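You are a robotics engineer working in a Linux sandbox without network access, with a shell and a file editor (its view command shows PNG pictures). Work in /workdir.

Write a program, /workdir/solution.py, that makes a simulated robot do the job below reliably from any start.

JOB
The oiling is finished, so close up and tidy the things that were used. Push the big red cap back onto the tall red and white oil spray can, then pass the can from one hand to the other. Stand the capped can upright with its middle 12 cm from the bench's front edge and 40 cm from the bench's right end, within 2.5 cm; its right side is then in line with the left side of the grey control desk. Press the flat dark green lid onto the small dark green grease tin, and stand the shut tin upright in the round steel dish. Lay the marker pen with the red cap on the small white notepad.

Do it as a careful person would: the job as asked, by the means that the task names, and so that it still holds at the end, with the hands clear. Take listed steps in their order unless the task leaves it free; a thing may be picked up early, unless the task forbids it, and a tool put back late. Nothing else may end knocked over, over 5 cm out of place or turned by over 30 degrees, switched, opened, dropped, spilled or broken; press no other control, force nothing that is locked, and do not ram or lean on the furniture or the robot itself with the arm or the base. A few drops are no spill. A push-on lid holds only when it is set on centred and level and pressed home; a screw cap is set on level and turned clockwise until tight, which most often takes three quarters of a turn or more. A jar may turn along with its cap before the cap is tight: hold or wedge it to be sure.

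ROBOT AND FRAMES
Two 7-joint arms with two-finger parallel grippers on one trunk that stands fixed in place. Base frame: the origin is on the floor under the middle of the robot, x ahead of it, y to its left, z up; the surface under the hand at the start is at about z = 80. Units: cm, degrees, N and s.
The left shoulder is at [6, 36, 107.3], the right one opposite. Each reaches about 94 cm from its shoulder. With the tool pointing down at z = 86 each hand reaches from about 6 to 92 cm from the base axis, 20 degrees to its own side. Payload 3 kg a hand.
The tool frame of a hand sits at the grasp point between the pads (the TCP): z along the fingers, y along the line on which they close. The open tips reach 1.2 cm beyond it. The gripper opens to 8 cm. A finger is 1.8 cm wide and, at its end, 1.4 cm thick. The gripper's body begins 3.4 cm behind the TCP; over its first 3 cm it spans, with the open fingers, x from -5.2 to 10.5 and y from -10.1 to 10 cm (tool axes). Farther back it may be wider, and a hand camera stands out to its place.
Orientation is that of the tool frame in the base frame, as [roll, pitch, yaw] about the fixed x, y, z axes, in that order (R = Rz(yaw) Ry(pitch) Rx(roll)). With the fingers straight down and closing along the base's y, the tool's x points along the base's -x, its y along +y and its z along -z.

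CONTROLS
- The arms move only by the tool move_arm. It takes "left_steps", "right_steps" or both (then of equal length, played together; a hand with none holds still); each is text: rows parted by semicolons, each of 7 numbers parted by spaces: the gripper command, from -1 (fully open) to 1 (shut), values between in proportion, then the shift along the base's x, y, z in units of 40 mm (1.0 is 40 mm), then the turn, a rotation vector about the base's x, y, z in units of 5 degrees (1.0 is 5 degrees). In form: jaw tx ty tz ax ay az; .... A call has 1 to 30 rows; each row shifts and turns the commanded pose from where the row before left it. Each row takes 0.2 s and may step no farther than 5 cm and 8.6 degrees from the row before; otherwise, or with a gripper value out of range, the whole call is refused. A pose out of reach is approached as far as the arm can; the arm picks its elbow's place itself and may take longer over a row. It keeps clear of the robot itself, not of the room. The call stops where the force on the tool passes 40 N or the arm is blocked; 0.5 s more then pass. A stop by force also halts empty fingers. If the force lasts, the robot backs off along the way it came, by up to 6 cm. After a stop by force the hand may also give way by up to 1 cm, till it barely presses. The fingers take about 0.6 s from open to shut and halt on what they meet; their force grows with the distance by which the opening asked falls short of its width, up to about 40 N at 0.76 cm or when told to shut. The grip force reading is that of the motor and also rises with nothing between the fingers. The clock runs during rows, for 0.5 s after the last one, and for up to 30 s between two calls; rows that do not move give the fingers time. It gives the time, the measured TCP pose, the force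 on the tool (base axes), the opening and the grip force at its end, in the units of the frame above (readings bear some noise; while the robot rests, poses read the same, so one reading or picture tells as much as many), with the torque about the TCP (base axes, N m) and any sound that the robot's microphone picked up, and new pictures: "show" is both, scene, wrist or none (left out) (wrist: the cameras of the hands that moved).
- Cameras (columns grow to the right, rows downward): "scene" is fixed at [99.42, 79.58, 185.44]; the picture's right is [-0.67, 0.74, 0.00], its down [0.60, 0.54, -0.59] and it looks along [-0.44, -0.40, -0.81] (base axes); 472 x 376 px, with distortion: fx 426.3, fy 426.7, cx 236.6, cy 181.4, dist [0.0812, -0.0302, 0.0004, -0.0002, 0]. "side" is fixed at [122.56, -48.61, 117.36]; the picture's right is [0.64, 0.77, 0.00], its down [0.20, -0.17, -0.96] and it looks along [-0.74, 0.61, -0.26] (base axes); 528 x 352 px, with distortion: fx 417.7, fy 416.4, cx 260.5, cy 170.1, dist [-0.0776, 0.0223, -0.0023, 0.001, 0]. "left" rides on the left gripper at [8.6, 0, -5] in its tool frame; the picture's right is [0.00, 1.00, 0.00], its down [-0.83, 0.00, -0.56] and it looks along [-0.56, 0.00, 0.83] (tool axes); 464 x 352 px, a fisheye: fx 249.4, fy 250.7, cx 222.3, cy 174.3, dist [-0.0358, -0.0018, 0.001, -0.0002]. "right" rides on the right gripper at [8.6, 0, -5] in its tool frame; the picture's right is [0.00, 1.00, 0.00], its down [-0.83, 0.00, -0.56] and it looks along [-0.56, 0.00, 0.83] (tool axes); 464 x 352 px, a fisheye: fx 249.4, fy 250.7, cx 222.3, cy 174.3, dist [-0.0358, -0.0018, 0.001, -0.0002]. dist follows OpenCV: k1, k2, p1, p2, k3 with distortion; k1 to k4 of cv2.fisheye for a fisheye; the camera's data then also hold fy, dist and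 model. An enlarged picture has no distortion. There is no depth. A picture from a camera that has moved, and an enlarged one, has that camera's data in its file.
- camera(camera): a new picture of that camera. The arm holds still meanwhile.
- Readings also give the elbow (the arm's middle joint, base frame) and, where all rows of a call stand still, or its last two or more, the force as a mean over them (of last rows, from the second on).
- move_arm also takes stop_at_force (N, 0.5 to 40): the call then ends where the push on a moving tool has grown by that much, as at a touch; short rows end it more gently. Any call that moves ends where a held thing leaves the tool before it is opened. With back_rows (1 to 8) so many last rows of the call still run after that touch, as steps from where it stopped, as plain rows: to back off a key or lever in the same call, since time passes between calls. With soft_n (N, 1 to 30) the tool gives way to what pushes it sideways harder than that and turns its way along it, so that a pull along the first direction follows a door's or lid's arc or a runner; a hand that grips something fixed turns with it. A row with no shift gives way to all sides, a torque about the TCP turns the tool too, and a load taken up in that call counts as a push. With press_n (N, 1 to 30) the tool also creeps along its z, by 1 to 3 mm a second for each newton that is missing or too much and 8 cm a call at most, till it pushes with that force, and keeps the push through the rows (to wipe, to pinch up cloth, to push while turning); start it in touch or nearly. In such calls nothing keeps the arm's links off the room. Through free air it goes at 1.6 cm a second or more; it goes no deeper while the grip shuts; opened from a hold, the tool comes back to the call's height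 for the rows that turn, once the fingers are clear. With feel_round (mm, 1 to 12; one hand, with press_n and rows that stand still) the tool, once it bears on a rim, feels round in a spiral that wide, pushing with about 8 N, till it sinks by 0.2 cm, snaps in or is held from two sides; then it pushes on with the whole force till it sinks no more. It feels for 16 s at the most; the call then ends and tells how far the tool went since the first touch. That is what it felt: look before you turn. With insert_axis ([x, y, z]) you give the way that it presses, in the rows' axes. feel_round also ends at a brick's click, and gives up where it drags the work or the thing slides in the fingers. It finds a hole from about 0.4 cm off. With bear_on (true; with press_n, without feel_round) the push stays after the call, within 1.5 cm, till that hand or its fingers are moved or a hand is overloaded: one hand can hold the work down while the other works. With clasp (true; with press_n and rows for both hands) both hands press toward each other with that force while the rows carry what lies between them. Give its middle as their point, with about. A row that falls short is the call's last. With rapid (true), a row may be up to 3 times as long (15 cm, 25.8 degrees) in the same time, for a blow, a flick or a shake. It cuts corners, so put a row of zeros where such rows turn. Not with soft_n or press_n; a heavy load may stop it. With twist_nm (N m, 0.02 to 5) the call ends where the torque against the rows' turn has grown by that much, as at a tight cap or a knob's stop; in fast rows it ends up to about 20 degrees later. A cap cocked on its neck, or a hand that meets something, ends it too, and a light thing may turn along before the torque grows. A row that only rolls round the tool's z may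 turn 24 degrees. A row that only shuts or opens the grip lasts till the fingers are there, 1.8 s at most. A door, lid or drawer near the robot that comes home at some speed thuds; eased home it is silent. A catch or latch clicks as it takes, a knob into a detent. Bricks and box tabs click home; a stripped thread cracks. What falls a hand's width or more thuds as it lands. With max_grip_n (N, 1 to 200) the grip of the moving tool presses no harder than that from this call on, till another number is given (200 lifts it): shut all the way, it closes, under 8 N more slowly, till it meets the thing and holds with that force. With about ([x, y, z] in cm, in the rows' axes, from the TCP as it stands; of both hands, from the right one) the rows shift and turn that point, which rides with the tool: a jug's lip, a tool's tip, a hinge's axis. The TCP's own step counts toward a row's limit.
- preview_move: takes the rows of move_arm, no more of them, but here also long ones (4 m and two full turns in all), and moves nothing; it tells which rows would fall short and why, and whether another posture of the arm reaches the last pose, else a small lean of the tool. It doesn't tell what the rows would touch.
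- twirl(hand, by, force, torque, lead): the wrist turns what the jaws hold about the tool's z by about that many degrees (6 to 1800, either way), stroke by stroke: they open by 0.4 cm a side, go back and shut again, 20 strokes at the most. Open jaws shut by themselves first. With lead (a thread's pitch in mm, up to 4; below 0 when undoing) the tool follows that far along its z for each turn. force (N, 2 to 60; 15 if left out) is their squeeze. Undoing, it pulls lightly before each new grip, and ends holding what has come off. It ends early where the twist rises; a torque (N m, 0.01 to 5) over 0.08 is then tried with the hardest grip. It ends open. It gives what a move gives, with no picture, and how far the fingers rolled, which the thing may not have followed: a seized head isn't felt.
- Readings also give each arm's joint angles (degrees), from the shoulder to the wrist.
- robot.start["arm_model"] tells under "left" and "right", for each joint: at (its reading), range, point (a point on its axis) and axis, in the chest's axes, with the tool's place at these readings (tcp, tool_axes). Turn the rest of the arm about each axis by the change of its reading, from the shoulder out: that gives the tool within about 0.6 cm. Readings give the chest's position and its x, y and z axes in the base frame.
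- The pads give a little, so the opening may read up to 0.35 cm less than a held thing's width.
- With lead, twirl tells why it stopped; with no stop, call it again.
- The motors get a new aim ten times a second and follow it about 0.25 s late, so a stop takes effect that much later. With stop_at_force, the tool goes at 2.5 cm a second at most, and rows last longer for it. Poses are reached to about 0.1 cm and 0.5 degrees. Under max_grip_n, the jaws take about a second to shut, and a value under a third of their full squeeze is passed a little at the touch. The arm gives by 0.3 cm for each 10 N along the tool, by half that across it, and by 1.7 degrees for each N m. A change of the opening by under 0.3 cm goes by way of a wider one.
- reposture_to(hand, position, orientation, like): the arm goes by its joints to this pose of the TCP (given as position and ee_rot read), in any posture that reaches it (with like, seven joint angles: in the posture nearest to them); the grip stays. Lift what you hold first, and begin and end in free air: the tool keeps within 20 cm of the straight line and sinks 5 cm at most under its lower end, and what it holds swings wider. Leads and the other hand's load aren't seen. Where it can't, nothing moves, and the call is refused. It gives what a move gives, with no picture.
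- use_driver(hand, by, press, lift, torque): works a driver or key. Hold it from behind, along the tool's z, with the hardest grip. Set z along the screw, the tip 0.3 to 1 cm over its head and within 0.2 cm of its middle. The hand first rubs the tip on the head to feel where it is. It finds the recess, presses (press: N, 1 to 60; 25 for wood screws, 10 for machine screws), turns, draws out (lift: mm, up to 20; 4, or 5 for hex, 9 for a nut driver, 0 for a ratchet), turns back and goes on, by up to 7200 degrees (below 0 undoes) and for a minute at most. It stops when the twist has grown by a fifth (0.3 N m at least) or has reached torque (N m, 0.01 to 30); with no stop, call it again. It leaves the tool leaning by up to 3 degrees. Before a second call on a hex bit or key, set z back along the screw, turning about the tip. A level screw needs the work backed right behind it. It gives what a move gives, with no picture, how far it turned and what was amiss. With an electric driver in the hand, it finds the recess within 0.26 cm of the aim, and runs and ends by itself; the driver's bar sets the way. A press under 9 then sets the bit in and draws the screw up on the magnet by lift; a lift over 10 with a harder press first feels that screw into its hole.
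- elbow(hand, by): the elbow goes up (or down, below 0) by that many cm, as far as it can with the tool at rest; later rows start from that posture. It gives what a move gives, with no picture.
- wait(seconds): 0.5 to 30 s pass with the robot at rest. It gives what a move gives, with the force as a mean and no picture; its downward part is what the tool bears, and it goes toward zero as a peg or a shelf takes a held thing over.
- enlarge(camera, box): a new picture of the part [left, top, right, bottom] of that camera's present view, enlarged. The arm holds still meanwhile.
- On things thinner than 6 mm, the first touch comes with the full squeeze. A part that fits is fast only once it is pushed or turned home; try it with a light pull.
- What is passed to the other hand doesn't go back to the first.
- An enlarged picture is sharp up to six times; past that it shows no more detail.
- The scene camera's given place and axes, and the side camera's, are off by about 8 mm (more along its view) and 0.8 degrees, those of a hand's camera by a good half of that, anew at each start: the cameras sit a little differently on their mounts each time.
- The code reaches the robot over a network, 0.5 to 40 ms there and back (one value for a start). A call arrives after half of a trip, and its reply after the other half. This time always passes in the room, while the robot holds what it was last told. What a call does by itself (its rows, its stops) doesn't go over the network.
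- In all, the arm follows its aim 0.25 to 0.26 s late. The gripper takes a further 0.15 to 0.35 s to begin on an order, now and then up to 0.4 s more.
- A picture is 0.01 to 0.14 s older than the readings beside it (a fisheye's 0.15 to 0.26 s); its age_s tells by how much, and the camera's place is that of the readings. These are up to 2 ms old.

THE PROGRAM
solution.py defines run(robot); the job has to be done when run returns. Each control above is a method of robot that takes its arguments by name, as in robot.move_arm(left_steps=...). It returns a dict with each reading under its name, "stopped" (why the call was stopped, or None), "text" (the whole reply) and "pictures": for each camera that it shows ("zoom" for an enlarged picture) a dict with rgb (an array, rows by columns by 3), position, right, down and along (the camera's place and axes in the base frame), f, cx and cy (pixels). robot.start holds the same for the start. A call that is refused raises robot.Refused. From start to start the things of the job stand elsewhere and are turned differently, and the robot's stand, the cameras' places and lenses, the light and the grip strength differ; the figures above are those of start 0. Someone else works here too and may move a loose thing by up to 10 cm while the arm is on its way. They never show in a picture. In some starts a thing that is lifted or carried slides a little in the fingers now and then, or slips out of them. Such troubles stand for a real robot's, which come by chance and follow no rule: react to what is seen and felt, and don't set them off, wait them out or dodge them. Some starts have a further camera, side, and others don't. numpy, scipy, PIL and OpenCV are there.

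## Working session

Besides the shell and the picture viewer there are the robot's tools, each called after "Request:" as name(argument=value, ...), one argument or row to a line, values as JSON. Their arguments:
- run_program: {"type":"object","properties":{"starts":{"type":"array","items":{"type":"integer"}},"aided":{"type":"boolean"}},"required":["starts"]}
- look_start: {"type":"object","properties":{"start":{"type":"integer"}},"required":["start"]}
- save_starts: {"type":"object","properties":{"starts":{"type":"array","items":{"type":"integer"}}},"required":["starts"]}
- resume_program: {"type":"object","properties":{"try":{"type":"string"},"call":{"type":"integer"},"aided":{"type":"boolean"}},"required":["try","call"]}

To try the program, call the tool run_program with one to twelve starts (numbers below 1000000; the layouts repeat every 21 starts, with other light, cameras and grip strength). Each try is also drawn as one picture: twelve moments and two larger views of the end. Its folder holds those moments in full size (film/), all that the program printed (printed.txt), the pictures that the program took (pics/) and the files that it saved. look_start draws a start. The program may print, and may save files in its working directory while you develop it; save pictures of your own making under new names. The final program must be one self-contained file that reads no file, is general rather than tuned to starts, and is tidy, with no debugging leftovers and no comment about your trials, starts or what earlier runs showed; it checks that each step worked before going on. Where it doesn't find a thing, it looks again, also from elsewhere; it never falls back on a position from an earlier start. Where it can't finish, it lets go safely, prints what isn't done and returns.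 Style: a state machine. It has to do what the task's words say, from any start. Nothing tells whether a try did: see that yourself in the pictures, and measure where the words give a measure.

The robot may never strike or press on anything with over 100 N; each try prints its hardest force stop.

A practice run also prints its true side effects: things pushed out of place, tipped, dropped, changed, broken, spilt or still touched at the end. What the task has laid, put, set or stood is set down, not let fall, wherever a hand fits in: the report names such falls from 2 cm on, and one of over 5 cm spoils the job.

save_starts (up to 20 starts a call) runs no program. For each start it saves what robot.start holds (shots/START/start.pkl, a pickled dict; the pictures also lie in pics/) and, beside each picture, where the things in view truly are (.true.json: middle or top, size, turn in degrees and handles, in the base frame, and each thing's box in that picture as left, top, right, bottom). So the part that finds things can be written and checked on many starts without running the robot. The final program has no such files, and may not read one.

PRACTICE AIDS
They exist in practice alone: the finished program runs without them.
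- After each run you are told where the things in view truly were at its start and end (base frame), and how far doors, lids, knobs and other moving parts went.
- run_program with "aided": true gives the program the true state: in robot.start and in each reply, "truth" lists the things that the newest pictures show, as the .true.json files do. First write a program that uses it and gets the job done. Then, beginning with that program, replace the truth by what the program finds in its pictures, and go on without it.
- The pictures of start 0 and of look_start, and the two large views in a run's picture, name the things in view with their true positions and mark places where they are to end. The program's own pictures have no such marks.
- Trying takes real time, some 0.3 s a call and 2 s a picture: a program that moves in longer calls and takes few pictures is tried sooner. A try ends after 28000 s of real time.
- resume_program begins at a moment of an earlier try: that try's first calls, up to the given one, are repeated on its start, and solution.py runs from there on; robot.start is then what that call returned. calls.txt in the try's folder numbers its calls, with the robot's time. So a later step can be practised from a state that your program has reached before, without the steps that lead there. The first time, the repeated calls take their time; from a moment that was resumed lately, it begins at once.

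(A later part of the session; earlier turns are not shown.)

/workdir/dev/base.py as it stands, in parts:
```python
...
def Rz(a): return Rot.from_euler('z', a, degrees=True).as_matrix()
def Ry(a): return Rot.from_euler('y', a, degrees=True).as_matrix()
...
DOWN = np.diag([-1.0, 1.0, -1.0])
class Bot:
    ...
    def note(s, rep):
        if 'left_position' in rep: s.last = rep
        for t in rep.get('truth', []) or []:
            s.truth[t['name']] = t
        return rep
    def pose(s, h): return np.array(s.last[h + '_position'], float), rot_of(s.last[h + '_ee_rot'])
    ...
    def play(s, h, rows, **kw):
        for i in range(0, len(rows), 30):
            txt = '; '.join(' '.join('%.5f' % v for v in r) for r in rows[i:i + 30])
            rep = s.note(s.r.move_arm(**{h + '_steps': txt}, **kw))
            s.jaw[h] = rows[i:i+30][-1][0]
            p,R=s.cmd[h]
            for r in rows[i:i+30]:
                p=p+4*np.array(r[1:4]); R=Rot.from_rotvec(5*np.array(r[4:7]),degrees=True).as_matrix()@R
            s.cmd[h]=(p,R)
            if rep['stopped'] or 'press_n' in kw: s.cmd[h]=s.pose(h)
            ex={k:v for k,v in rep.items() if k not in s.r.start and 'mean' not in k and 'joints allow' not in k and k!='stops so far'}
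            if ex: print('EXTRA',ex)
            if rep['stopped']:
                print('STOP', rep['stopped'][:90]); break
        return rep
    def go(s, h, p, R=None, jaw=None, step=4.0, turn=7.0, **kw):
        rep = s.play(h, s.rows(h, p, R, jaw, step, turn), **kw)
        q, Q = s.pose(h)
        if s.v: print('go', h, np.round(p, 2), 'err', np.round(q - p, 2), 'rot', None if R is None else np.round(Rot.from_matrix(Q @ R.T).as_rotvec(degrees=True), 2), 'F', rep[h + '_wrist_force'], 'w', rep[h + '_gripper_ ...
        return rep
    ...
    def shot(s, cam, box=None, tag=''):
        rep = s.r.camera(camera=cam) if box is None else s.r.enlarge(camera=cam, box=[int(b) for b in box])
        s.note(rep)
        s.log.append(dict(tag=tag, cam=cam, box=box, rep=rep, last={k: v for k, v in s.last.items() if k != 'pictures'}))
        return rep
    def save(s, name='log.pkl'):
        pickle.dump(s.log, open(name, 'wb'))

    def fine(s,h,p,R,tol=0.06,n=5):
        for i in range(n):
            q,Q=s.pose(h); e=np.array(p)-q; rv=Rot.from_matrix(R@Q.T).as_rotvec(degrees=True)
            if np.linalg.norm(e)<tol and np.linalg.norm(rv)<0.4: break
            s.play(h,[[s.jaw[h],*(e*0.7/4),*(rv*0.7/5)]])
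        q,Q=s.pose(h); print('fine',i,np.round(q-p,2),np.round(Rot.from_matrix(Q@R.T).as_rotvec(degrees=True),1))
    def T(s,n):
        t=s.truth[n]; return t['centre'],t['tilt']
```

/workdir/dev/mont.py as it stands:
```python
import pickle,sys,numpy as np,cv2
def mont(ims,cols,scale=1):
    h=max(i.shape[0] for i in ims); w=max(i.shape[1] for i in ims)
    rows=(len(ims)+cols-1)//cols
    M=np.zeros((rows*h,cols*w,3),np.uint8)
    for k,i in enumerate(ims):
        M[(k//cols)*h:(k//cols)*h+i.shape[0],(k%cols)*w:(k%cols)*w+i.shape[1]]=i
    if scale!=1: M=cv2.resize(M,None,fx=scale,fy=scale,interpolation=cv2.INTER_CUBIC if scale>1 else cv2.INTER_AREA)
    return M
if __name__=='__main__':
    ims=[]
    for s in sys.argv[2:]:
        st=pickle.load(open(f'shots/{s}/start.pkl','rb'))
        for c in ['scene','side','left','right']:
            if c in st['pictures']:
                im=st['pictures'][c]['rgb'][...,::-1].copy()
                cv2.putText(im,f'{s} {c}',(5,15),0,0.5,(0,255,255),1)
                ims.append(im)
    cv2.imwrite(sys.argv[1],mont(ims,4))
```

```bash
cd /workdir; cat > dev/lg.py <<'E'
import pickle,cv2,sys,numpy as np
sys.path.insert(0,'/workdir/dev')
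from mont import mont
def pics(run,pred):
    L=pickle.load(open(f'runs/{run}/log.pkl','rb'))
    return [(e,list(e['rep']['pictures'].values())[0]) for e in L if pred(e)]
E
python3 - <<'E'
import sys; sys.path.insert(0,'dev')
from lg import *
ims=[p['rgb'][...,::-1] for e,p in pics('006_start8',lambda e:e['tag']=='calz')]
ims+=[p['rgb'][...,::-1] for e,p in pics('006_start8',lambda e:e['tag'].startswith('zoom'))]
cv2.imwrite('dev/a.png',mont(ims,7,0.62))
for e,p in pics('006_start8',lambda e:e['tag']=='calz'):
    from scipy.spatial.transform import Rotation as Rot
    h=e['cam']; R=Rot.from_euler('xyz',e['last'][h+'_ee_rot'],degrees=True).as_matrix()
    print(h,p['f'],p['cx'],p['cy'],np.round(R.T@(p['position']-e['last'][h+'_position']),2),np.round(R.T@p['along'],4),np.round(R.T@p['right'],4), e['last'][h+'_joint angles'])
E
```

```text
right 346.2 231.3 339.3 [ 8.58  0.01 -5.04] [-5.624e-01 -1.000e-04  8.269e-01] [-9.e-04  1.e+00 -5.e-04] [14.2, 30.3, 4.8, 61.5, 4.7, 109.3, 19.3]
right 346.2 231.3 339.3 [ 8.59 -0.02 -5.04] [-5.620e-01 -6.000e-04  8.272e-01] [-1.4e-03  1.0e+00 -2.0e-04] [13.7, 26.2, 9.6, 77.4, -14.7, 94.0, -30.9]
right 346.2 231.3 339.3 [ 8.6  -0.01 -5.03] [-5.632e-01  3.000e-04  8.263e-01] [-0.0011  1.     -0.0013] [2.2, -10.3, 4.3, 126.7, 4.8, 60.2, -45.7]
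right 346.2 231.3 339.3 [ 8.58  0.01 -5.02] [-0.5624 -0.0013  0.8268] [-2.1e-03  1.0e+00  2.0e-04] [3.3, -23.4, 23.5, 137.9, 6.8, 56.6, 22.4]
right 346.2 231.3 339.3 [ 8.59  0.04 -5.03] [-5.617e-01 -7.000e-04  8.273e-01] [-1.1e-03  1.0e+00  2.0e-04] [3.2, 12.3, 36.5, 101.0, -13.1, 69.4, 94.0]
right 346.2 231.3 339.3 [ 8.62  0.03 -5.04] [-5.624e-01  2.000e-04  8.268e-01] [-0.0015  1.     -0.0014] [-10.1, 23.8, 32.0, 87.6, 7.1, 77.2, 73.4]
right 346.2 231.3 339.3 [ 8.61  0.03 -5.04] [-5.628e-01 -3.000e-04  8.266e-01] [-5.e-04  1.e+00 -1.e-04] [5.3, 59.0, 28.9, 27.4, -6.2, 120.2, 43.0]
left 346.2 231.3 339.3 [ 8.68 -0.04 -5.04] [-5.629e-01 -2.000e-04  8.265e-01] [-1.2e-03  1.0e+00 -6.0e-04] [5.6, 24.0, 4.7, 71.0, 1.9, 106.6, 10.6]
left 346.2 231.3 339.3 [ 8.65  0.03 -5.  ] [-5.618e-01 -3.000e-04  8.271e-01] [-7.e-04  1.e+00 -2.e-04] [7.1, 17.4, 0.0, 91.6, 17.7, 81.4, 57.9]
left 346.2 231.3 339.3 [ 8.71  0.03 -5.05] [-0.5624 -0.0018  0.8269] [-2.2e-03  1.0e+00  7.0e-04] [21.0, 0.3, 7.2, 114.4, -5.3, 64.2, 80.3]
left 346.2 231.3 339.3 [ 8.66 -0.03 -5.03] [-5.627e-01 -8.000e-04  8.267e-01] [-8.e-04  1.e+00  3.e-04] [20.9, -28.4, -4.8, 144.5, -5.5, 56.2, 19.3]
left 346.2 231.3 339.3 [ 8.61 -0.07 -5.06] [-5.613e-01 -3.000e-04  8.277e-01] [-1.5e-03  1.0e+00 -7.0e-04] [24.9, -12.3, -28.5, 127.4, -2.3, 60.5, -52.1]
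left 346.2 231.3 339.3 [ 8.59 -0.09 -5.06] [-5.619e-01 -1.000e-04  8.272e-01] [-7.e-04  1.e+00 -4.e-04] [30.0, 20.6, -21.2, 87.2, -6.8, 87.5, -44.8]
left 346.2 231.3 339.3 [ 8.63 -0.05 -5.04] [-5.620e-01  6.000e-04  8.271e-01] [-0.0016  1.     -0.0017] [16.3, 57.4, -21.9, 27.7, 14.3, 126.4, -11.1]
```

View /workdir/dev/a.png

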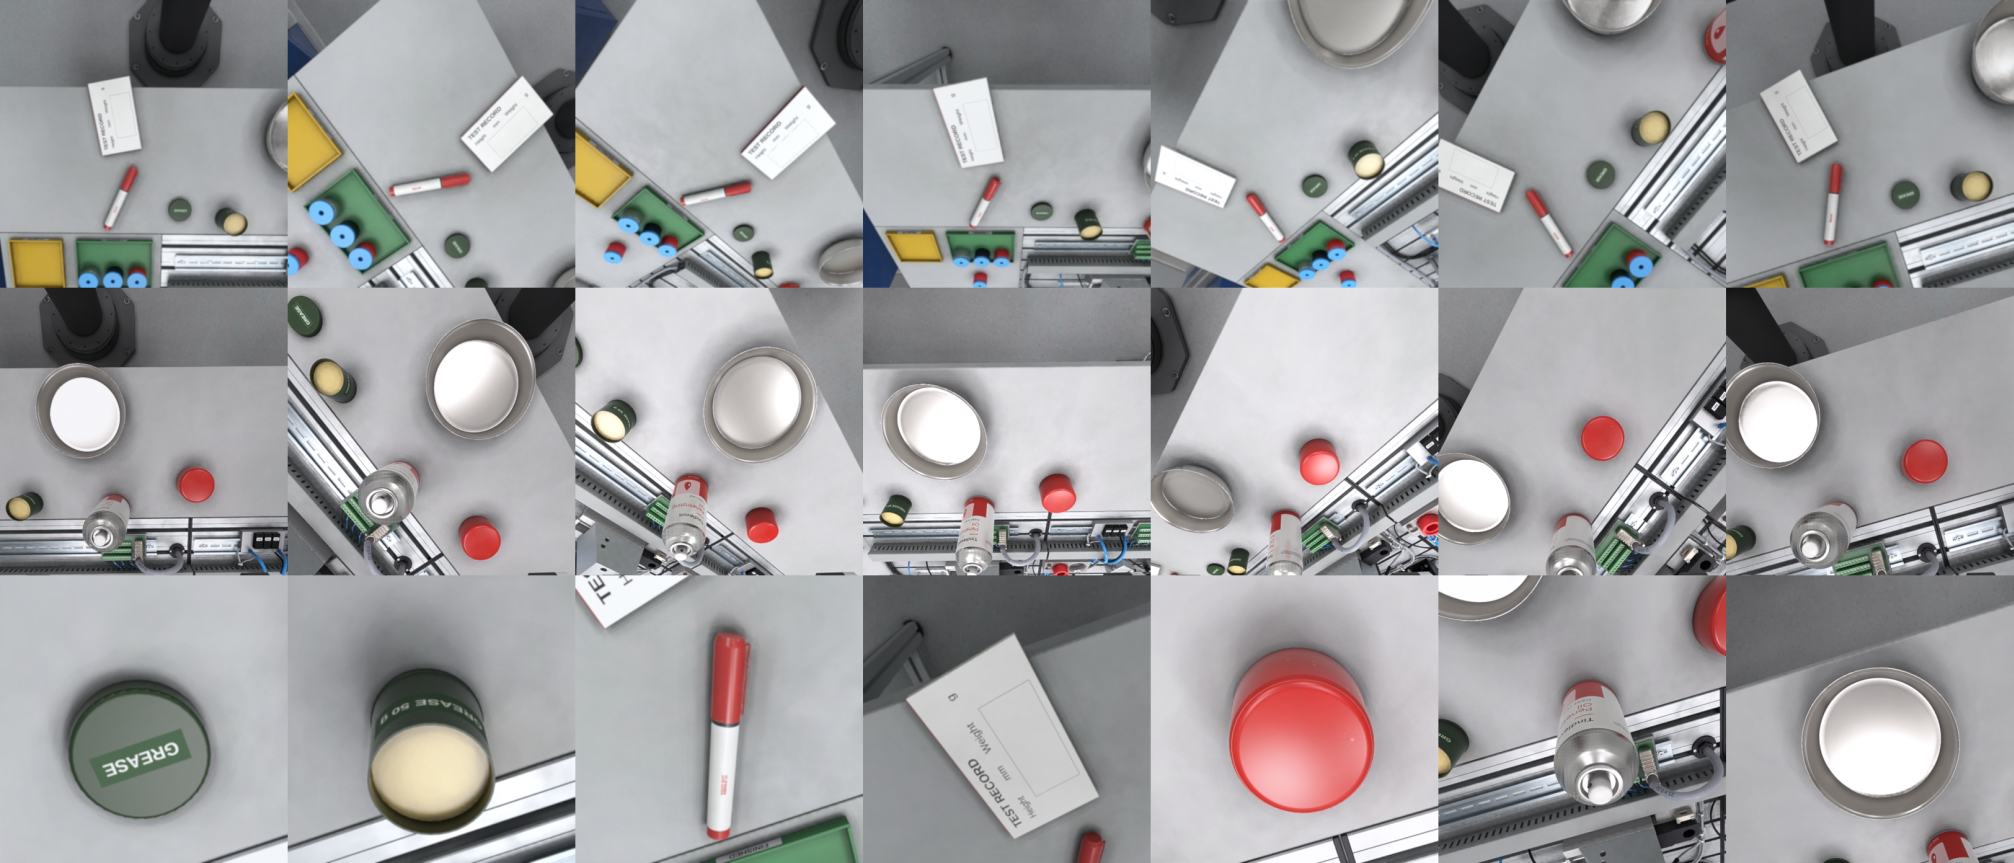

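```bash
cd /workdir; cat > dev/ba.py <<'E'
import sys; sys.path.insert(0,'/workdir/dev')
from lg import *
from scipy.spatial.transform import Rotation as Rot
from scipy.optimize import least_squares
import itertools,time
class View:
    def __init__(s,p,o=None,A=None):
        s.rgb=p['rgb']; s.o=np.array(p['position'],float) if o is None else o
        A=np.column_stack([p['right'],p['down'],p['along']]) if A is None else A
        u,_,vt=np.linalg.svd(A); s.A=u@vt
        s.f=np.array([p['f'],p.get('fy',p['f'])]); s.c=np.array([p['cx'],p['cy']]); s.k=p.get('dist') if p.get('model')=='fisheye' else None
    def px(s,P):
        c=(np.asarray(P)-s.o)@s.A
        if s.k is None: return c[...,:2]/np.maximum(c[...,2:],1e-3)*s.f+s.c
        r=np.hypot(c[...,0],c[...,1])+1e-9; th=np.arctan2(r,c[...,2]); k=s.k; t2=th*th
        return c[...,:2]*(th*(1+t2*(k[0]+t2*(k[1]+t2*(k[2]+t2*k[3]))))/r)[...,None]*s.f+s.c
def warp(v,c,half,res,z=80):
    n=int(2*half/res); g=(np.arange(n)+0.5)*res-half
    X,Y=np.meshgrid(c[0]+g,c[1]+g,indexing='ij'); P=np.dstack([X,Y,np.full_like(X,z)])
    u=v.px(P).astype(np.float32); h,w=v.rgb.shape[:2]
    ok=(u[...,0]>2)&(u[...,0]<w-3)&(u[...,1]>2)&(u[...,1]<h-3)
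    if v.k is not None: ok&=u[...,1]<235
    return cv2.remap(v.rgb,u[...,0],u[...,1],cv2.INTER_CUBIC),ok,P
def matches(V,c,res=0.1):
    F=[]
    sift=cv2.SIFT_create(contrastThreshold=0.02)
    for v in V:
        im,ok,P=warp(v,c,35,res); g=cv2.cvtColor(im,cv2.COLOR_RGB2GRAY)
        kp,de=sift.detectAndCompute(g,cv2.erode(ok.astype(np.uint8),np.ones((9,9))))
        pt=np.array([k.pt for k in kp])-0.25
        W=np.column_stack([P[0,0,0]+pt[:,1]*res,P[0,0,1]+pt[:,0]*res,np.full(len(pt),80)])
        d=W-v.o; d/=np.linalg.norm(d,axis=1,keepdims=True)
        F.append((W,d@v.A,de,np.array([k.size for k in kp])))
    M=[]
    for i,j in itertools.combinations(range(len(V)),2):
        m=cv2.BFMatcher().knnMatch(F[i][2],F[j][2],k=2)
        for a,b in m:
            if a.distance<0.8*b.distance and np.linalg.norm(F[i][0][a.queryIdx]-F[j][0][a.trainIdx])<4 and F[i][3][a.queryIdx]<14:
                M.append((i,j,*F[i][1][a.queryIdx],*F[j][1][a.trainIdx]))
    return np.array(M)
def solve(V,M):
    O=np.array([v.o for v in V]); A=np.array([v.A for v in V]); i=M[:,0].astype(int); j=M[:,1].astype(int)
    def res(x,full=False):
        R=Rot.from_rotvec(x[3:],degrees=True).as_matrix(); o=O+A@x[:3]; B=A@R
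        d1=np.einsum('nij,nj->ni',B[i],M[:,2:5]); d2=np.einsum('nij,nj->ni',B[j],M[:,5:8])
        n=np.cross(d1,d2); n/=np.linalg.norm(n,axis=1,keepdims=True)
        return np.einsum('ni,ni->n',o[j]-o[i],n)
    x=np.zeros(6)
    for sc in (0.3,0.1,0.04):
        r=least_squares(lambda x:np.r_[res(x),x*0.02],x,loss='cauchy',f_scale=sc); x=r.x
    e=res(x); cov=np.linalg.inv(r.jac.T@r.jac)*(1.48*np.median(abs(e)))**2
    return x,e,np.sqrt(np.diag(cov))
if __name__=='__main__':
  np.set_printoptions(precision=3,suppress=True,linewidth=200)
  for run in ('006_start1','006_start8','006_start11','006_start12'):
    for h,c in (('right',(72,-15)),('left',(72,25))):
      for tag in ('calz','cal'):
        E=pics(run,lambda e:e['tag']==tag and e['cam']==h)
        V=[View(p) for e,p in E]; M=matches(V,c)
        x,e,sd=solve(V,M)
        print(run,h,tag,len(M),x,'sd',sd,'med %.3f'%np.median(abs(e)))
        if tag=='calz':
            A0=np.array([[0,-0.8270,-0.5622],[1,0,0],[0,-0.5622,0.8270]]); V2=[]
            for en,p in E:
                R=Rot.from_euler('xyz',en['last'][h+'_ee_rot'],degrees=True).as_matrix()
                V2.append(View(p,np.array(en['last'][h+'_position'])+R@[8.6,0,-5.03],R@A0))
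            x,e,sd=solve(V2,M); print('      tcp-based       ',x,'med %.3f'%np.median(abs(e)))
E
time python3 dev/ba.py
```

```text
006_start1 right calz 918 [ 0.069 -0.151 -0.081  0.257 -0.003 -0.335] sd [0.025 0.016 0.089 0.023 0.034 0.06 ] med 0.024
      tcp-based        [-0.008 -0.217  0.017  0.145  0.092 -0.409] med 0.028
006_start1 right cal 493 [-0.062 -0.197  0.638  0.088  0.285 -0.508] sd [0.173 0.132 0.525 0.187 0.241 0.485] med 0.077
006_start1 left calz 376 [ 0.12   0.141  0.274  0.137  0.303 -0.179] sd [0.152 0.091 0.436 0.111 0.202 0.321] med 0.075
      tcp-based        [ 0.125  0.172  0.19   0.223  0.329 -0.465] med 0.082
006_start1 left cal 211 [ 0.048 -0.559  0.942 -0.547  0.535 -0.05 ] sd [0.77  0.928 2.069 1.082 1.08  1.277] med 0.309
006_start8 right calz 1225 [ 0.557 -0.366 -0.445  0.444 -0.033 -0.845] sd [0.031 0.023 0.073 0.033 0.042 0.07 ] med 0.029
      tcp-based        [ 0.541 -0.394 -0.24   0.385 -0.028 -0.603] med 0.034
006_start8 right cal 564 [ 0.618 -0.416 -0.294  0.249 -0.017 -0.633] sd [0.126 0.109 0.384 0.156 0.166 0.356] med 0.074
006_start8 left calz 889 [-0.202 -0.008  0.879  0.126  0.355  0.517] sd [0.051 0.046 0.181 0.058 0.074 0.211] med 0.045
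      tcp-based        [-0.034 -0.059  1.1   -0.036  0.112  0.433] med 0.046
006_start8 left cal 544 [-0.025 -0.029  1.134 -0.003  0.223  0.826] sd [0.107 0.151 0.343 0.177 0.155 0.297] med 0.092
006_start11 right calz 1062 [ 0.13  -0.101  1.28  -0.323  0.171  0.397] sd [0.025 0.02  0.107 0.03  0.035 0.064] med 0.029
      tcp-based        [ 0.094 -0.135  1.19  -0.319  0.241  0.352] med 0.031
006_start11 right cal 672 [ 0.252 -0.114  1.066 -0.432  0.082  0.586] sd [0.208 0.117 0.727 0.171 0.289 0.469] med 0.104
006_start11 left calz 226 [ 0.061  0.265 -0.023  0.576  0.016  0.118] sd [0.486 0.354 1.15  0.331 0.713 1.228] med 0.131
      tcp-based        [-0.033  0.019  0.031  0.184  0.181 -0.221] med 0.156
006_start11 left cal 164 [ 0.414  0.96  -0.553  1.042 -0.502  0.05 ] sd [0.661 1.178 2.223 1.042 0.921 1.036] med 0.251
006_start12 right calz 890 [-0.189 -0.286  0.729 -0.109 -0.324 -0.836] sd [0.035 0.028 0.146 0.04  0.048 0.081] med 0.034
      tcp-based        [-0.042 -0.255  0.79  -0.02  -0.532 -0.548] med 0.038
006_start12 right cal 750 [-0.116 -0.29   0.876 -0.24  -0.319 -0.924] sd [0.123 0.091 0.519 0.123 0.17  0.258] med 0.083
006_start12 left calz 422 [-0.217  0.425  1.088  0.1    0.212 -0.154] sd [0.185 0.113 0.35  0.127 0.253 0.412] med 0.078
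      tcp-based        [-0.281  0.47   0.869  0.115  0.261 -0.326] med 0.068
006_start12 left cal 325 [-0.211  0.343  1.341 -0.02   0.319 -0.255] sd [0.216 0.225 0.428 0.233 0.295 0.354] med 0.106
real	0m55.635s
user	0m41.307s
sys	0m14.734s
```

```bash
cd /workdir; sed -i "s/            if ex: print('EXTRA',ex)/            if 'heard' in ex: print('HEARD',ex['heard'])/; s/print('STOP', rep\['stopped'\]\[:90\]); break/(s.v and print('STOP', rep['stopped'][:90])); break/" dev/base.py; sed -i "s/        q,Q=s.pose(h); print('fine'/        q,Q=s.pose(h); s.v and print('fine'/" dev/base.py; cat dev/base.py > solution.py; cat >> solution.py <<'E'

def px(pic, P):
    d=np.array(P)-pic['position']; c=np.array([d@pic['right'],d@pic['down'],d@pic['along']])
    r=np.hypot(c[0],c[1]); th=np.arctan2(r,c[2]); k=pic['dist']
    td=th*(1+k[0]*th**2+k[1]*th**4+k[2]*th**6+k[3]*th**8)
    return np.array([pic['f']*td*c[0]/r+pic['cx'],pic['fy']*td*c[1]/r+pic['cy']])
def run(robot):
    b = Bot(robot); b.v=False
    h='right'
    def zoom(c,rad,tag):
        pic=b.shot(h,tag='raw '+tag)['pictures'][h]; u=px(pic,c); rad=250*rad/np.linalg.norm(c-pic['position'])
        b.shot(h,[max(0,u[0]-rad),max(0,u[1]-rad),min(463,u[0]+rad),min(351,u[1]+rad)],tag=tag)
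    rng=np.random.default_rng(int(abs(robot.start['right_position'][0]*100)))
    off=rng.choice([0.0,0.06,0.1]); ang=rng.choice([0,90,180,270])
    print('CASE',off,ang)
    lid = np.array(b.truth['grease tin lid']['centre'])
    tin = np.array(b.truth['grease tin']['centre'])
    b.go('left',[45,40,120],DOWN)
    b.go(h,[52,-34,105],Rz(60)@Ry(30)@DOWN)
    b.go(h,[52,-34,90],Rz(60)@Ry(30)@DOWN)
    for j in (-1,0,0.9):
        b.play(h,[[j,0,0,0,0,0,0]]*6); b.shot(h,[90,200,355,351],tag='fing')
    b.go(h,[55,-30,105],DOWN,jaw=-1)
    for yaw,z in ((0,100),(-50,90),(50,90),(0,90)):
        b.go(h, [lid[0], lid[1], z], Rz(yaw)@DOWN); b.note(robot.wait(seconds=0.5)); zoom(lid,3.5,'lid')
    b.go(h, [lid[0], lid[1], 84], DOWN); zoom(lid,3.5,'lid')
    lid = np.array(b.truth['grease tin lid']['centre'])
    b.go(h, [lid[0], lid[1], 81.7], DOWN,step=1); b.fine(h,[lid[0], lid[1], 81.4], DOWN)
    zoom(lid,3.5,'lid');b.shot(h,[90,200,355,351],tag='fing')
    b.play(h,[[1,0,0,0,0,0,0]]); b.shot(h,[130,170,330,350],tag='held')
    b.go(h, [lid[0], lid[1], 92], DOWN)
    b.go(h, [tin[0], tin[1], 92], DOWN)
    zoom(tin,4.5,'tin'); p,_=b.pose(h)
    tin = np.array(b.truth['grease tin']['centre'])
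    inh=np.array(b.truth['grease tin lid']['centre'])-p
    tgt=np.array([tin[0]-inh[0]+off*math.cos(math.radians(ang)),tin[1]-inh[1]+off*math.sin(math.radians(ang)),85.75-inh[2]])
    b.go(h,tgt+[0,0,1],DOWN); b.shot(h,[120,130,330,340],tag='over')
    b.go(h,tgt,DOWN); b.fine(h,tgt,DOWN,tol=0.04,n=8); b.shot(h,[120,130,330,340],tag='over'); print(np.round(b.pose(h)[0]-tgt,2),b.T('grease tin lid'),b.T('grease tin'))
    b.go(h,tgt-[0,0,1.5],DOWN,step=0.1,stop_at_force=3); print('touch',np.round(b.pose(h)[0]-tgt,2),b.last['right_wrist_force'])
    b.shot(h,[120,130,330,340],tag='over')
    for f in (6,12,22):
        r=b.play(h,[[1,0,0,0,0,0,0]]*8,press_n=f)
        print('pressed',f,np.round(b.pose(h)[0]-tgt,2),r['right_mean force'],r['right_wrist_torque'])
    b.shot(h,[120,130,330,340],tag='over'); print(b.T('grease tin lid'),b.T('grease tin'))
    b.save()
E
```

```text
(no output)
```

Request:
run_program(
  starts=[0,3,5,8,29,9],
  aided=true,
)

```text
start 0: the program ran to its end; ended at 51 s after 59 calls; force stops 0; side effects: grease tin/lid is still touched; picture: runs/007_start0/film.png
truly, at the start (base frame, cm): penetrating oil can middle [66.2, 23.0, 88.1], turned -90.0 degrees; front of the bench top [58.2, 35.0, 80.0], turned -90.0 degrees; grease tin middle [68.1, 5.5, 82.5], turned 39.0 degrees; parts dish top [52.3, 11.7, 81.4], turned -176.0 degrees; marker pen middle [68.0, -21.0, 80.9], turned -90.0 degrees; pad of test records middle [55.6, -15.9, 80.4], turned 87.0 degrees; grease tin lid middle [67.0, -7.0, 80.5], turned -90.0 degrees; end cap middle [81.7, -15.6, 82.9], turned -90.0 degrees; end cap middle [81.5, -20.6, 82.9], turned -50.0 degrees; steel parts dish middle [52.3, 11.7, 82.1], turned -176.0 degrees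; end cap middle [81.7, -25.6, 82.9], turned -10.0 degrees; finished cylinder middle [81.7, -15.6, 81.5], turned -90.0 degrees; tray of finished cylinders middle [79.2, -20.5, 80.6], turned -90.0 degrees; finished cylinder middle [81.5, -20.6, 81.5], turned -50.0 degrees; lid middle [65.0, 35.0, 82.3], turned -90.0 degrees; finished cylinder middle [81.7, -25.6, 81.5], turned -10.0 degrees
truly, at the end (base frame, cm): penetrating oil can middle [66.2, 23.0, 88.1], turned -90.0 degrees; front of the bench top [58.2, 35.0, 80.0], turned -90.0 degrees; grease tin middle [68.2, 5.5, 82.5], turned 39.0 degrees; parts dish top [52.3, 11.7, 81.4], turned -176.0 degrees; marker pen middle [68.0, -21.0, 80.9], turned -90.0 degrees; pad of test records middle [55.6, -15.9, 80.4], turned 87.0 degrees; grease tin lid middle [68.2, 5.5, 84.8], turned -90.0 degrees; steel parts dish middle [52.3, 11.7, 82.1], turned -176.0 degrees; end cap middle [81.7, -15.6, 82.9], turned -90.0 degrees; finished cylinder middle [81.7, -15.6, 81.5], turned -90.0 degrees; tray of finished cylinders middle [79.2, -20.5, 80.6], turned -90.0 degrees; end cap middle [81.5, -20.6, 82.9], turned -50.0 degrees; spring feeder slide middle [92.0, 22.6, 82.6], slid to 0.0 (shut 0.0, open 6.6); upper coils middle [92.0, 21.4, 92.9], slid to 0.0 (shut 0.0, open 0.8); finished cylinder middle [81.5, -20.6, 81.5], turned -50.0 degrees; lid middle [65.0, 35.0, 82.3], turned -90.0 degrees
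truly, parts that move: upper coils slides from 0 (shut) to 8 (open) mm: 0 at the start, 0 to 0 on the way, 0 at the end; spring feeder slide slides from 0 (shut) to 66 (open) mm: 0 at the start, 0 to 0 on the way, 0 at the end
CASE 0.1 270
[-0.02 -0.03  0.  ] ([68.0, 5.4, 85.8], 0) ([68.1, 5.5, 82.5], 0)
touch [ 0.02 -0.03 -0.35] [0.3, -0.6, 1.1]
pressed 6 [ 0.05  0.02 -0.35] [-0.69, -0.58, 5.46] [0.13, 0.05, -0.03]
pressed 12 [ 0.12  0.08 -0.36] [-1.96, -1.1, 11.48] [0.19, 0.07, 0.03]
HEARD snap
pressed 22 [ 0.17  0.1  -1.03] [-4.34, -1.67, 17.86] [-0.06, 0.11, -0.01]
([68.2, 5.5, 84.8], 0) ([68.2, 5.5, 82.5], 0)

start 3: the program ran to its end; ended at 54 s after 62 calls; force stops 0; side effects: grease tin/lid is still touched; picture: runs/007_start3/film.png
truly, at the start (base frame, cm): penetrating oil can middle [67.3, 18.7, 88.1], turned -61.0 degrees; front of the bench top [58.2, 30.0, 80.0], turned -90.0 degrees; grease tin middle [70.8, 0.7, 82.5], turned -21.0 degrees; parts dish top [51.0, 18.0, 81.4], turned 102.0 degrees; marker pen middle [67.4, -22.6, 80.9], turned -101.0 degrees; pad of test records middle [50.7, -24.7, 80.4], turned 28.0 degrees; grease tin lid middle [67.0, -12.0, 80.5], turned -90.0 degrees; lid middle [65.0, 30.0, 82.3], turned -90.0 degrees; steel parts dish middle [51.0, 18.0, 82.1], turned 102.0 degrees; tray of finished cylinders middle [79.2, -25.5, 80.6], turned -90.0 degrees; end cap middle [81.5, -25.6, 82.9], turned -50.0 degrees; end cap middle [81.7, -20.6, 82.9], turned -90.0 degrees; end cap middle [81.7, -30.6, 82.9], turned -10.0 degrees; finished cylinder middle [81.5, -25.6, 81.5], turned -50.0 degrees; finished cylinder middle [81.7, -20.6, 81.5], turned -90.0 degrees
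truly, at the end (base frame, cm): penetrating oil can middle [67.3, 18.7, 88.1], turned -61.0 degrees; front of the bench top [58.2, 30.0, 80.0], turned -90.0 degrees; grease tin middle [70.8, 0.7, 82.5], turned -21.0 degrees; parts dish top [51.0, 18.0, 81.4], turned 102.0 degrees; marker pen middle [67.2, -22.5, 80.8], turned -107.0 degrees; pad of test records middle [50.7, -24.7, 80.4], turned 28.0 degrees; grease tin lid middle [70.8, 0.7, 84.8], turned -90.0 degrees; end cap middle [81.7, -20.6, 82.9], turned -90.0 degrees; finished cylinder middle [81.7, -20.6, 81.5], turned -90.0 degrees; steel parts dish middle [51.0, 18.0, 82.1], turned 102.0 degrees; spring feeder slide middle [92.0, 17.6, 82.6], slid to 0.0 (shut 0.0, open 6.6); tray of finished cylinders middle [79.2, -25.5, 80.6], turned -90.0 degrees; end cap middle [81.5, -25.6, 82.9], turned -50.0 degrees; finished cylinder middle [81.5, -25.6, 81.5], turned -50.0 degrees; lid middle [65.0, 30.0, 82.3], turned -90.0 degrees; end cap middle [81.7, -30.6, 82.9], turned -10.0 degrees
truly, parts that move: spring feeder slide slides from 0 (shut) to 66 (open) mm: 0 at the start, 0 to 0 on the way, 0 at the end
CASE 0.06 180
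[ 0.05 -0.03 -0.02] ([70.8, 0.6, 85.7], 1) ([70.8, 0.7, 82.5], 0)
touch [ 0.03 -0.03 -0.24] [0.5, -1.3, 0.8]
pressed 6 [ 0.01 -0.01 -0.8 ] [0.04, -0.21, 3.35] [0.0, 0.03, 0.01]
HEARD snap
pressed 12 [ 0.04 -0.01 -0.92] [-1.93, -1.37, 10.44] [-0.08, 0.01, -0.01]
pressed 22 [ 0.11  0.03 -1.04] [-4.73, -2.76, 20.07] [-0.05, 0.03, 0.02]
([70.8, 0.7, 84.8], 0) ([70.8, 0.7, 82.5], 0)

start 5: the program ran to its end; ended at 55 s after 62 calls; force stops 0; side effects: grease tin/lid is still touched; picture: runs/007_start5/film.png
truly, at the start (base frame, cm): penetrating oil can middle [72.3, 24.4, 88.1], turned 39.0 degrees; front of the bench top [63.2, 35.0, 80.0], turned -90.0 degrees; grease tin middle [75.8, 2.5, 82.5], turned -51.0 degrees; parts dish top [56.2, 11.7, 81.4], turned -10.0 degrees; marker pen middle [68.8, -20.5, 80.9], turned -96.0 degrees; pad of test records middle [56.1, -18.0, 80.4], turned -8.0 degrees; grease tin lid middle [72.0, -7.0, 80.5], turned -90.0 degrees; lid middle [70.0, 35.0, 82.3], turned -90.0 degrees; steel parts dish middle [56.2, 11.7, 82.1], turned -10.0 degrees; end cap middle [86.5, -20.6, 82.9], turned -50.0 degrees; tray of finished cylinders middle [84.2, -20.5, 80.6], turned -90.0 degrees; end cap middle [86.7, -15.7, 82.9], turned -90.0 degrees
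truly, at the end (base frame, cm): penetrating oil can middle [72.3, 24.4, 88.1], turned 39.0 degrees; front of the bench top [63.2, 35.0, 80.0], turned -90.0 degrees; grease tin middle [76.0, 2.7, 82.5], turned -51.0 degrees; parts dish top [56.2, 11.7, 81.4], turned -10.0 degrees; marker pen middle [68.8, -20.5, 80.9], turned -96.0 degrees; pad of test records middle [56.1, -18.0, 80.4], turned -8.0 degrees; grease tin lid middle [76.0, 2.7, 84.8], turned -90.0 degrees; end cap middle [86.7, -15.7, 82.9], turned -90.0 degrees; finished cylinder middle [86.7, -15.7, 81.5], turned -90.0 degrees; steel parts dish middle [56.2, 11.7, 82.1], turned -10.0 degrees; tray of finished cylinders middle [84.2, -20.5, 80.6], turned -90.0 degrees; end cap middle [86.5, -20.6, 82.9], turned -50.0 degrees; finished cylinder middle [86.5, -20.6, 81.5], turned -50.0 degrees; spring feeder slide middle [97.0, 22.5, 82.6], slid to 0.0 (shut 0.0, open 6.6); end cap middle [86.7, -25.7, 82.9], turned -10.0 degrees; finished cylinder middle [86.7, -25.7, 81.5], turned -10.0 degrees
truly, parts that move: spring feeder slide slides from 0 (shut) to 66 (open) mm: 0 at the start, 0 to 0 on the way, 0 at the end
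CASE 0.1 0
[-0.02 -0.02  0.03] ([76.0, 2.5, 85.7], 0) ([75.9, 2.5, 82.5], 0)
touch [-0.03 -0.03 -0.23] [0.7, 0.0, 0.1]
pressed 6 [ 0.01  0.   -0.27] [-0.52, -0.5, 5.14] [-0.13, 0.02, 0.0]
HEARD snap
pressed 12 [ 0.02  0.13 -1.06] [-1.57, -1.4, 8.11] [-0.07, 0.02, -0.01]
pressed 22 [ 0.1   0.13 -1.48] [-3.32, -2.16, 18.64] [-0.18, 0.07, 0.0]
([76.0, 2.7, 84.8], 0) ([76.0, 2.7, 82.5], 0)

start 8: the program ran to its end; ended at 54 s after 60 calls; force stops 0; side effects: grease tin/lid is still touched; picture: runs/007_start8/film.png
truly, at the start (base frame, cm): penetrating oil can middle [70.3, 19.4, 88.1], turned -54.0 degrees; front of the bench top [58.2, 35.0, 80.0], turned -90.0 degrees; grease tin middle [68.8, 2.7, 82.5], turned -113.0 degrees; parts dish top [52.4, 14.9, 81.4], turned 108.0 degrees; marker pen middle [64.8, -19.0, 80.9], turned 155.0 degrees; pad of test records middle [49.4, -19.8, 80.4], turned -170.0 degrees; grease tin lid middle [67.0, -7.0, 80.5], turned -90.0 degrees; lid middle [65.0, 35.0, 82.3], turned -90.0 degrees; end cap middle [81.7, -15.6, 82.9], turned -90.0 degrees; end cap middle [81.5, -20.6, 82.9], turned -50.0 degrees; tray of finished cylinders middle [79.2, -20.5, 80.6], turned -90.0 degrees; finished cylinder middle [81.7, -15.6, 81.5], turned -90.0 degrees; end cap middle [81.7, -25.6, 82.9], turned -10.0 degrees; finished cylinder middle [81.5, -20.6, 81.5], turned -50.0 degrees; steel parts dish middle [52.4, 14.9, 82.1], turned 108.0 degrees; finished cylinder middle [81.7, -25.6, 81.5], turned -10.0 degrees
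truly, at the end (base frame, cm): penetrating oil can middle [70.3, 19.4, 88.1], turned -54.0 degrees; front of the bench top [58.2, 35.0, 80.0], turned -90.0 degrees; grease tin middle [69.0, 2.8, 82.5], turned -113.0 degrees; parts dish top [52.4, 14.9, 81.4], turned 108.0 degrees; marker pen middle [64.8, -19.0, 80.9], turned 155.0 degrees; pad of test records middle [49.4, -19.8, 80.4], turned -170.0 degrees; grease tin lid middle [69.0, 2.8, 84.8], turned -90.0 degrees; steel parts dish middle [52.4, 14.9, 82.1], turned 108.0 degrees; end cap middle [81.7, -15.6, 82.9], turned -90.0 degrees; finished cylinder middle [81.7, -15.6, 81.5], turned -90.0 degrees; tray of finished cylinders middle [79.2, -20.5, 80.6], turned -90.0 degrees; end cap middle [81.5, -20.6, 82.9], turned -50.0 degrees; finished cylinder middle [81.5, -20.6, 81.5], turned -50.0 degrees; upper coils middle [92.0, 21.4, 92.9], slid to 0.0 (shut 0.0, open 0.8); spring feeder slide middle [92.0, 22.6, 82.6], slid to 0.0 (shut 0.0, open 6.6); end cap middle [81.7, -25.6, 82.9], turned -10.0 degrees
truly, parts that move: upper coils slides from 0 (shut) to 8 (open) mm: 0 at the start, 0 to 0 on the way, 0 at the end; spring feeder slide slides from 0 (shut) to 66 (open) mm: 0 at the start, 0 to 0 on the way, 0 at the end
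CASE 0.0 180
[ 0.01 -0.01  0.02] ([68.9, 2.7, 85.8], 0) ([68.9, 2.7, 82.5], 0)
touch [-0.07  0.   -0.88] [-0.5, -0.2, 0.9]
pressed 6 [-0.02  0.04 -0.9 ] [-0.79, -0.96, 5.31] [0.03, 0.03, -0.02]
HEARD snap
pressed 12 [-0.01  0.05 -1.01] [-2.0, -1.7, 10.51] [0.04, 0.11, -0.02]
pressed 22 [ 0.08  0.11 -1.03] [-4.35, -3.18, 20.49] [-0.02, 0.07, -0.03]
([69.0, 2.8, 84.8], 0) ([69.0, 2.8, 82.5], 0)

start 29: the program ran to its end; ended at 51 s after 58 calls; force stops 0; side effects: grease tin/lid is still touched; picture: runs/007_start29/film.png
truly, at the start (base frame, cm): penetrating oil can middle [70.3, 19.4, 88.1], turned -54.0 degrees; front of the bench top [58.2, 35.0, 80.0], turned -90.0 degrees; grease tin middle [68.8, 2.7, 82.5], turned -113.0 degrees; parts dish top [52.4, 14.9, 81.4], turned 108.0 degrees; marker pen middle [64.8, -19.0, 80.9], turned 155.0 degrees; pad of test records middle [49.4, -19.8, 80.4], turned -170.0 degrees; lid middle [65.0, 35.0, 82.3], turned -90.0 degrees; steel parts dish middle [52.4, 14.9, 82.1], turned 108.0 degrees; grease tin lid middle [67.0, -7.0, 80.5], turned -90.0 degrees
truly, at the end (base frame, cm): penetrating oil can middle [70.3, 19.4, 88.1], turned -54.0 degrees; front of the bench top [58.2, 35.0, 80.0], turned -90.0 degrees; grease tin middle [69.0, 2.8, 82.5], turned -113.0 degrees; parts dish top [52.4, 14.9, 81.4], turned 108.0 degrees; marker pen middle [64.8, -19.0, 80.9], turned 155.0 degrees; pad of test records middle [49.4, -19.8, 80.4], turned -170.0 degrees; grease tin lid middle [69.1, 2.9, 84.8], turned -90.0 degrees; steel parts dish middle [52.4, 14.9, 82.1], turned 108.0 degrees; end cap middle [81.7, -15.7, 82.9], turned -90.0 degrees; finished cylinder middle [81.7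, -15.7, 81.5], turned -90.0 degrees; tray of finished cylinders middle [79.2, -20.5, 80.6], turned -90.0 degrees; end cap middle [81.5, -20.6, 82.9], turned -50.0 degrees; finished cylinder middle [81.5, -20.6, 81.5], turned -50.0 degrees; spring feeder slide middle [92.0, 22.5, 82.6], slid to 0.0 (shut 0.0, open 6.6); end cap middle [81.7, -25.7, 82.9], turned -10.0 degrees; finished cylinder middle [81.7, -25.7, 81.5], turned -10.0 degrees
truly, parts that move: spring feeder slide slides from 0 (shut) to 66 (open) mm: 0 at the start, 0 to 0 on the way, 0 at the end
CASE 0.06 0
[-0.    0.01 -0.03] ([68.8, 2.7, 85.7], 0) ([68.8, 2.7, 82.5], 0)
touch [ 0.06  0.1  -0.83] [0.7, 0.4, 1.0]
pressed 6 [ 0.08  0.11 -0.85] [-0.59, -0.79, 4.96] [-0.01, 0.03, 0.03]
HEARD snap
pressed 12 [ 0.11  0.11 -0.96] [-1.74, -1.35, 10.59] [-0.03, 0.06, 0.04]
pressed 22 [ 0.2   0.19 -0.94] [-5.35, -3.57, 20.9] [-0.13, 0.08, -0.02]
([69.1, 2.9, 84.8], 0) ([69.0, 2.8, 82.5], 0)

start 9: the program ran to its end; ended at 54 s after 56 calls; force stops 0; side effects: grease tin/lid is still touched; picture: runs/007_start9/film.png
truly, at the start (base frame, cm): penetrating oil can middle [74.6, 23.2, 88.1], turned -75.0 degrees; front of the bench top [63.2, 35.0, 80.0], turned -90.0 degrees; grease tin middle [75.9, 4.6, 82.5], turned -75.0 degrees; parts dish top [56.5, 19.1, 81.4], turned 89.0 degrees; marker pen middle [51.6, -17.1, 80.9], turned 105.0 degrees; pad of test records middle [64.9, -19.4, 80.4], turned 33.0 degrees; steel parts dish middle [56.5, 19.1, 82.1], turned 89.0 degrees; lid middle [70.0, 35.0, 82.3], turned -90.0 degrees; grease tin lid middle [72.0, -7.0, 80.5], turned -90.0 degrees; end cap middle [86.5, -20.6, 82.9], turned -50.0 degrees; end cap middle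 [86.7, -15.6, 82.9], turned -90.0 degrees; tray of finished cylinders middle [84.2, -20.5, 80.6], turned -90.0 degrees; end cap middle [86.7, -25.6, 82.9], turned -10.0 degrees
truly, at the end (base frame, cm): penetrating oil can middle [74.6, 23.2, 88.1], turned -75.0 degrees; front of the bench top [63.2, 35.0, 80.0], turned -90.0 degrees; grease tin middle [75.9, 4.7, 82.5], turned -75.0 degrees; parts dish top [56.5, 19.1, 81.4], turned 89.0 degrees; marker pen middle [51.6, -17.1, 80.9], turned 105.0 degrees; pad of test records middle [64.9, -19.4, 80.4], turned 33.0 degrees; grease tin lid middle [75.9, 4.7, 84.8], turned -90.0 degrees; end cap middle [86.7, -15.6, 82.9], turned -90.0 degrees; finished cylinder middle [86.7, -15.6, 81.5], turned -90.0 degrees; steel parts dish middle [56.5, 19.1, 82.1], turned 89.0 degrees; tray of finished cylinders middle [84.2, -20.5, 80.6], turned -90.0 degrees; end cap middle [86.5, -20.6, 82.9], turned -50.0 degrees; finished cylinder middle [86.5, -20.6, 81.5], turned -50.0 degrees; spring feeder slide middle [97.0, 22.6, 82.6], slid to 0.0 (shut 0.0, open 6.6); lid middle [70.0, 35.0, 82.3], turned -90.0 degrees; end cap middle [86.7, -25.6, 82.9], turned -10.0 degrees
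truly, parts that move: spring feeder slide slides from 0 (shut) to 66 (open) mm: 0 at the start, 0 to 0 on the way, 0 at the end
CASE 0.1 180
[ 0.01  0.03 -0.02] ([75.8, 4.6, 85.7], 0) ([75.9, 4.6, 82.5], 0)
touch [-0.08  0.09 -0.32] [-0.6, 0.1, 0.7]
pressed 6 [ 0.03  0.06 -0.32] [-1.52, -0.12, 5.28] [-0.14, -0.04, -0.02]
pressed 12 [ 0.03  0.03 -0.39] [-1.22, -0.11, 10.71] [-0.23, -0.02, -0.02]
HEARD snap
pressed 22 [ 0.12  0.03 -1.04] [-1.94, -2.11, 18.2] [-0.16, 0.03, 0.0]
([75.9, 4.7, 84.8], 0) ([75.9, 4.7, 82.5], 0)
```

```bash
cd /workdir; python3 - <<'E'
import sys; sys.path.insert(0,'dev')
from lg import *
ims=[p['rgb'][...,::-1] for e,p in pics('007_start5',lambda e:e['tag'] in('fing','held','tin','over'))]
ims+=[p['rgb'][...,::-1] for e,p in pics('007_start5',lambda e:e['tag'] in('lid',))][-2:]
cv2.imwrite('dev/a.png',mont(ims,4,1))
E
```

```text
(no output)
```

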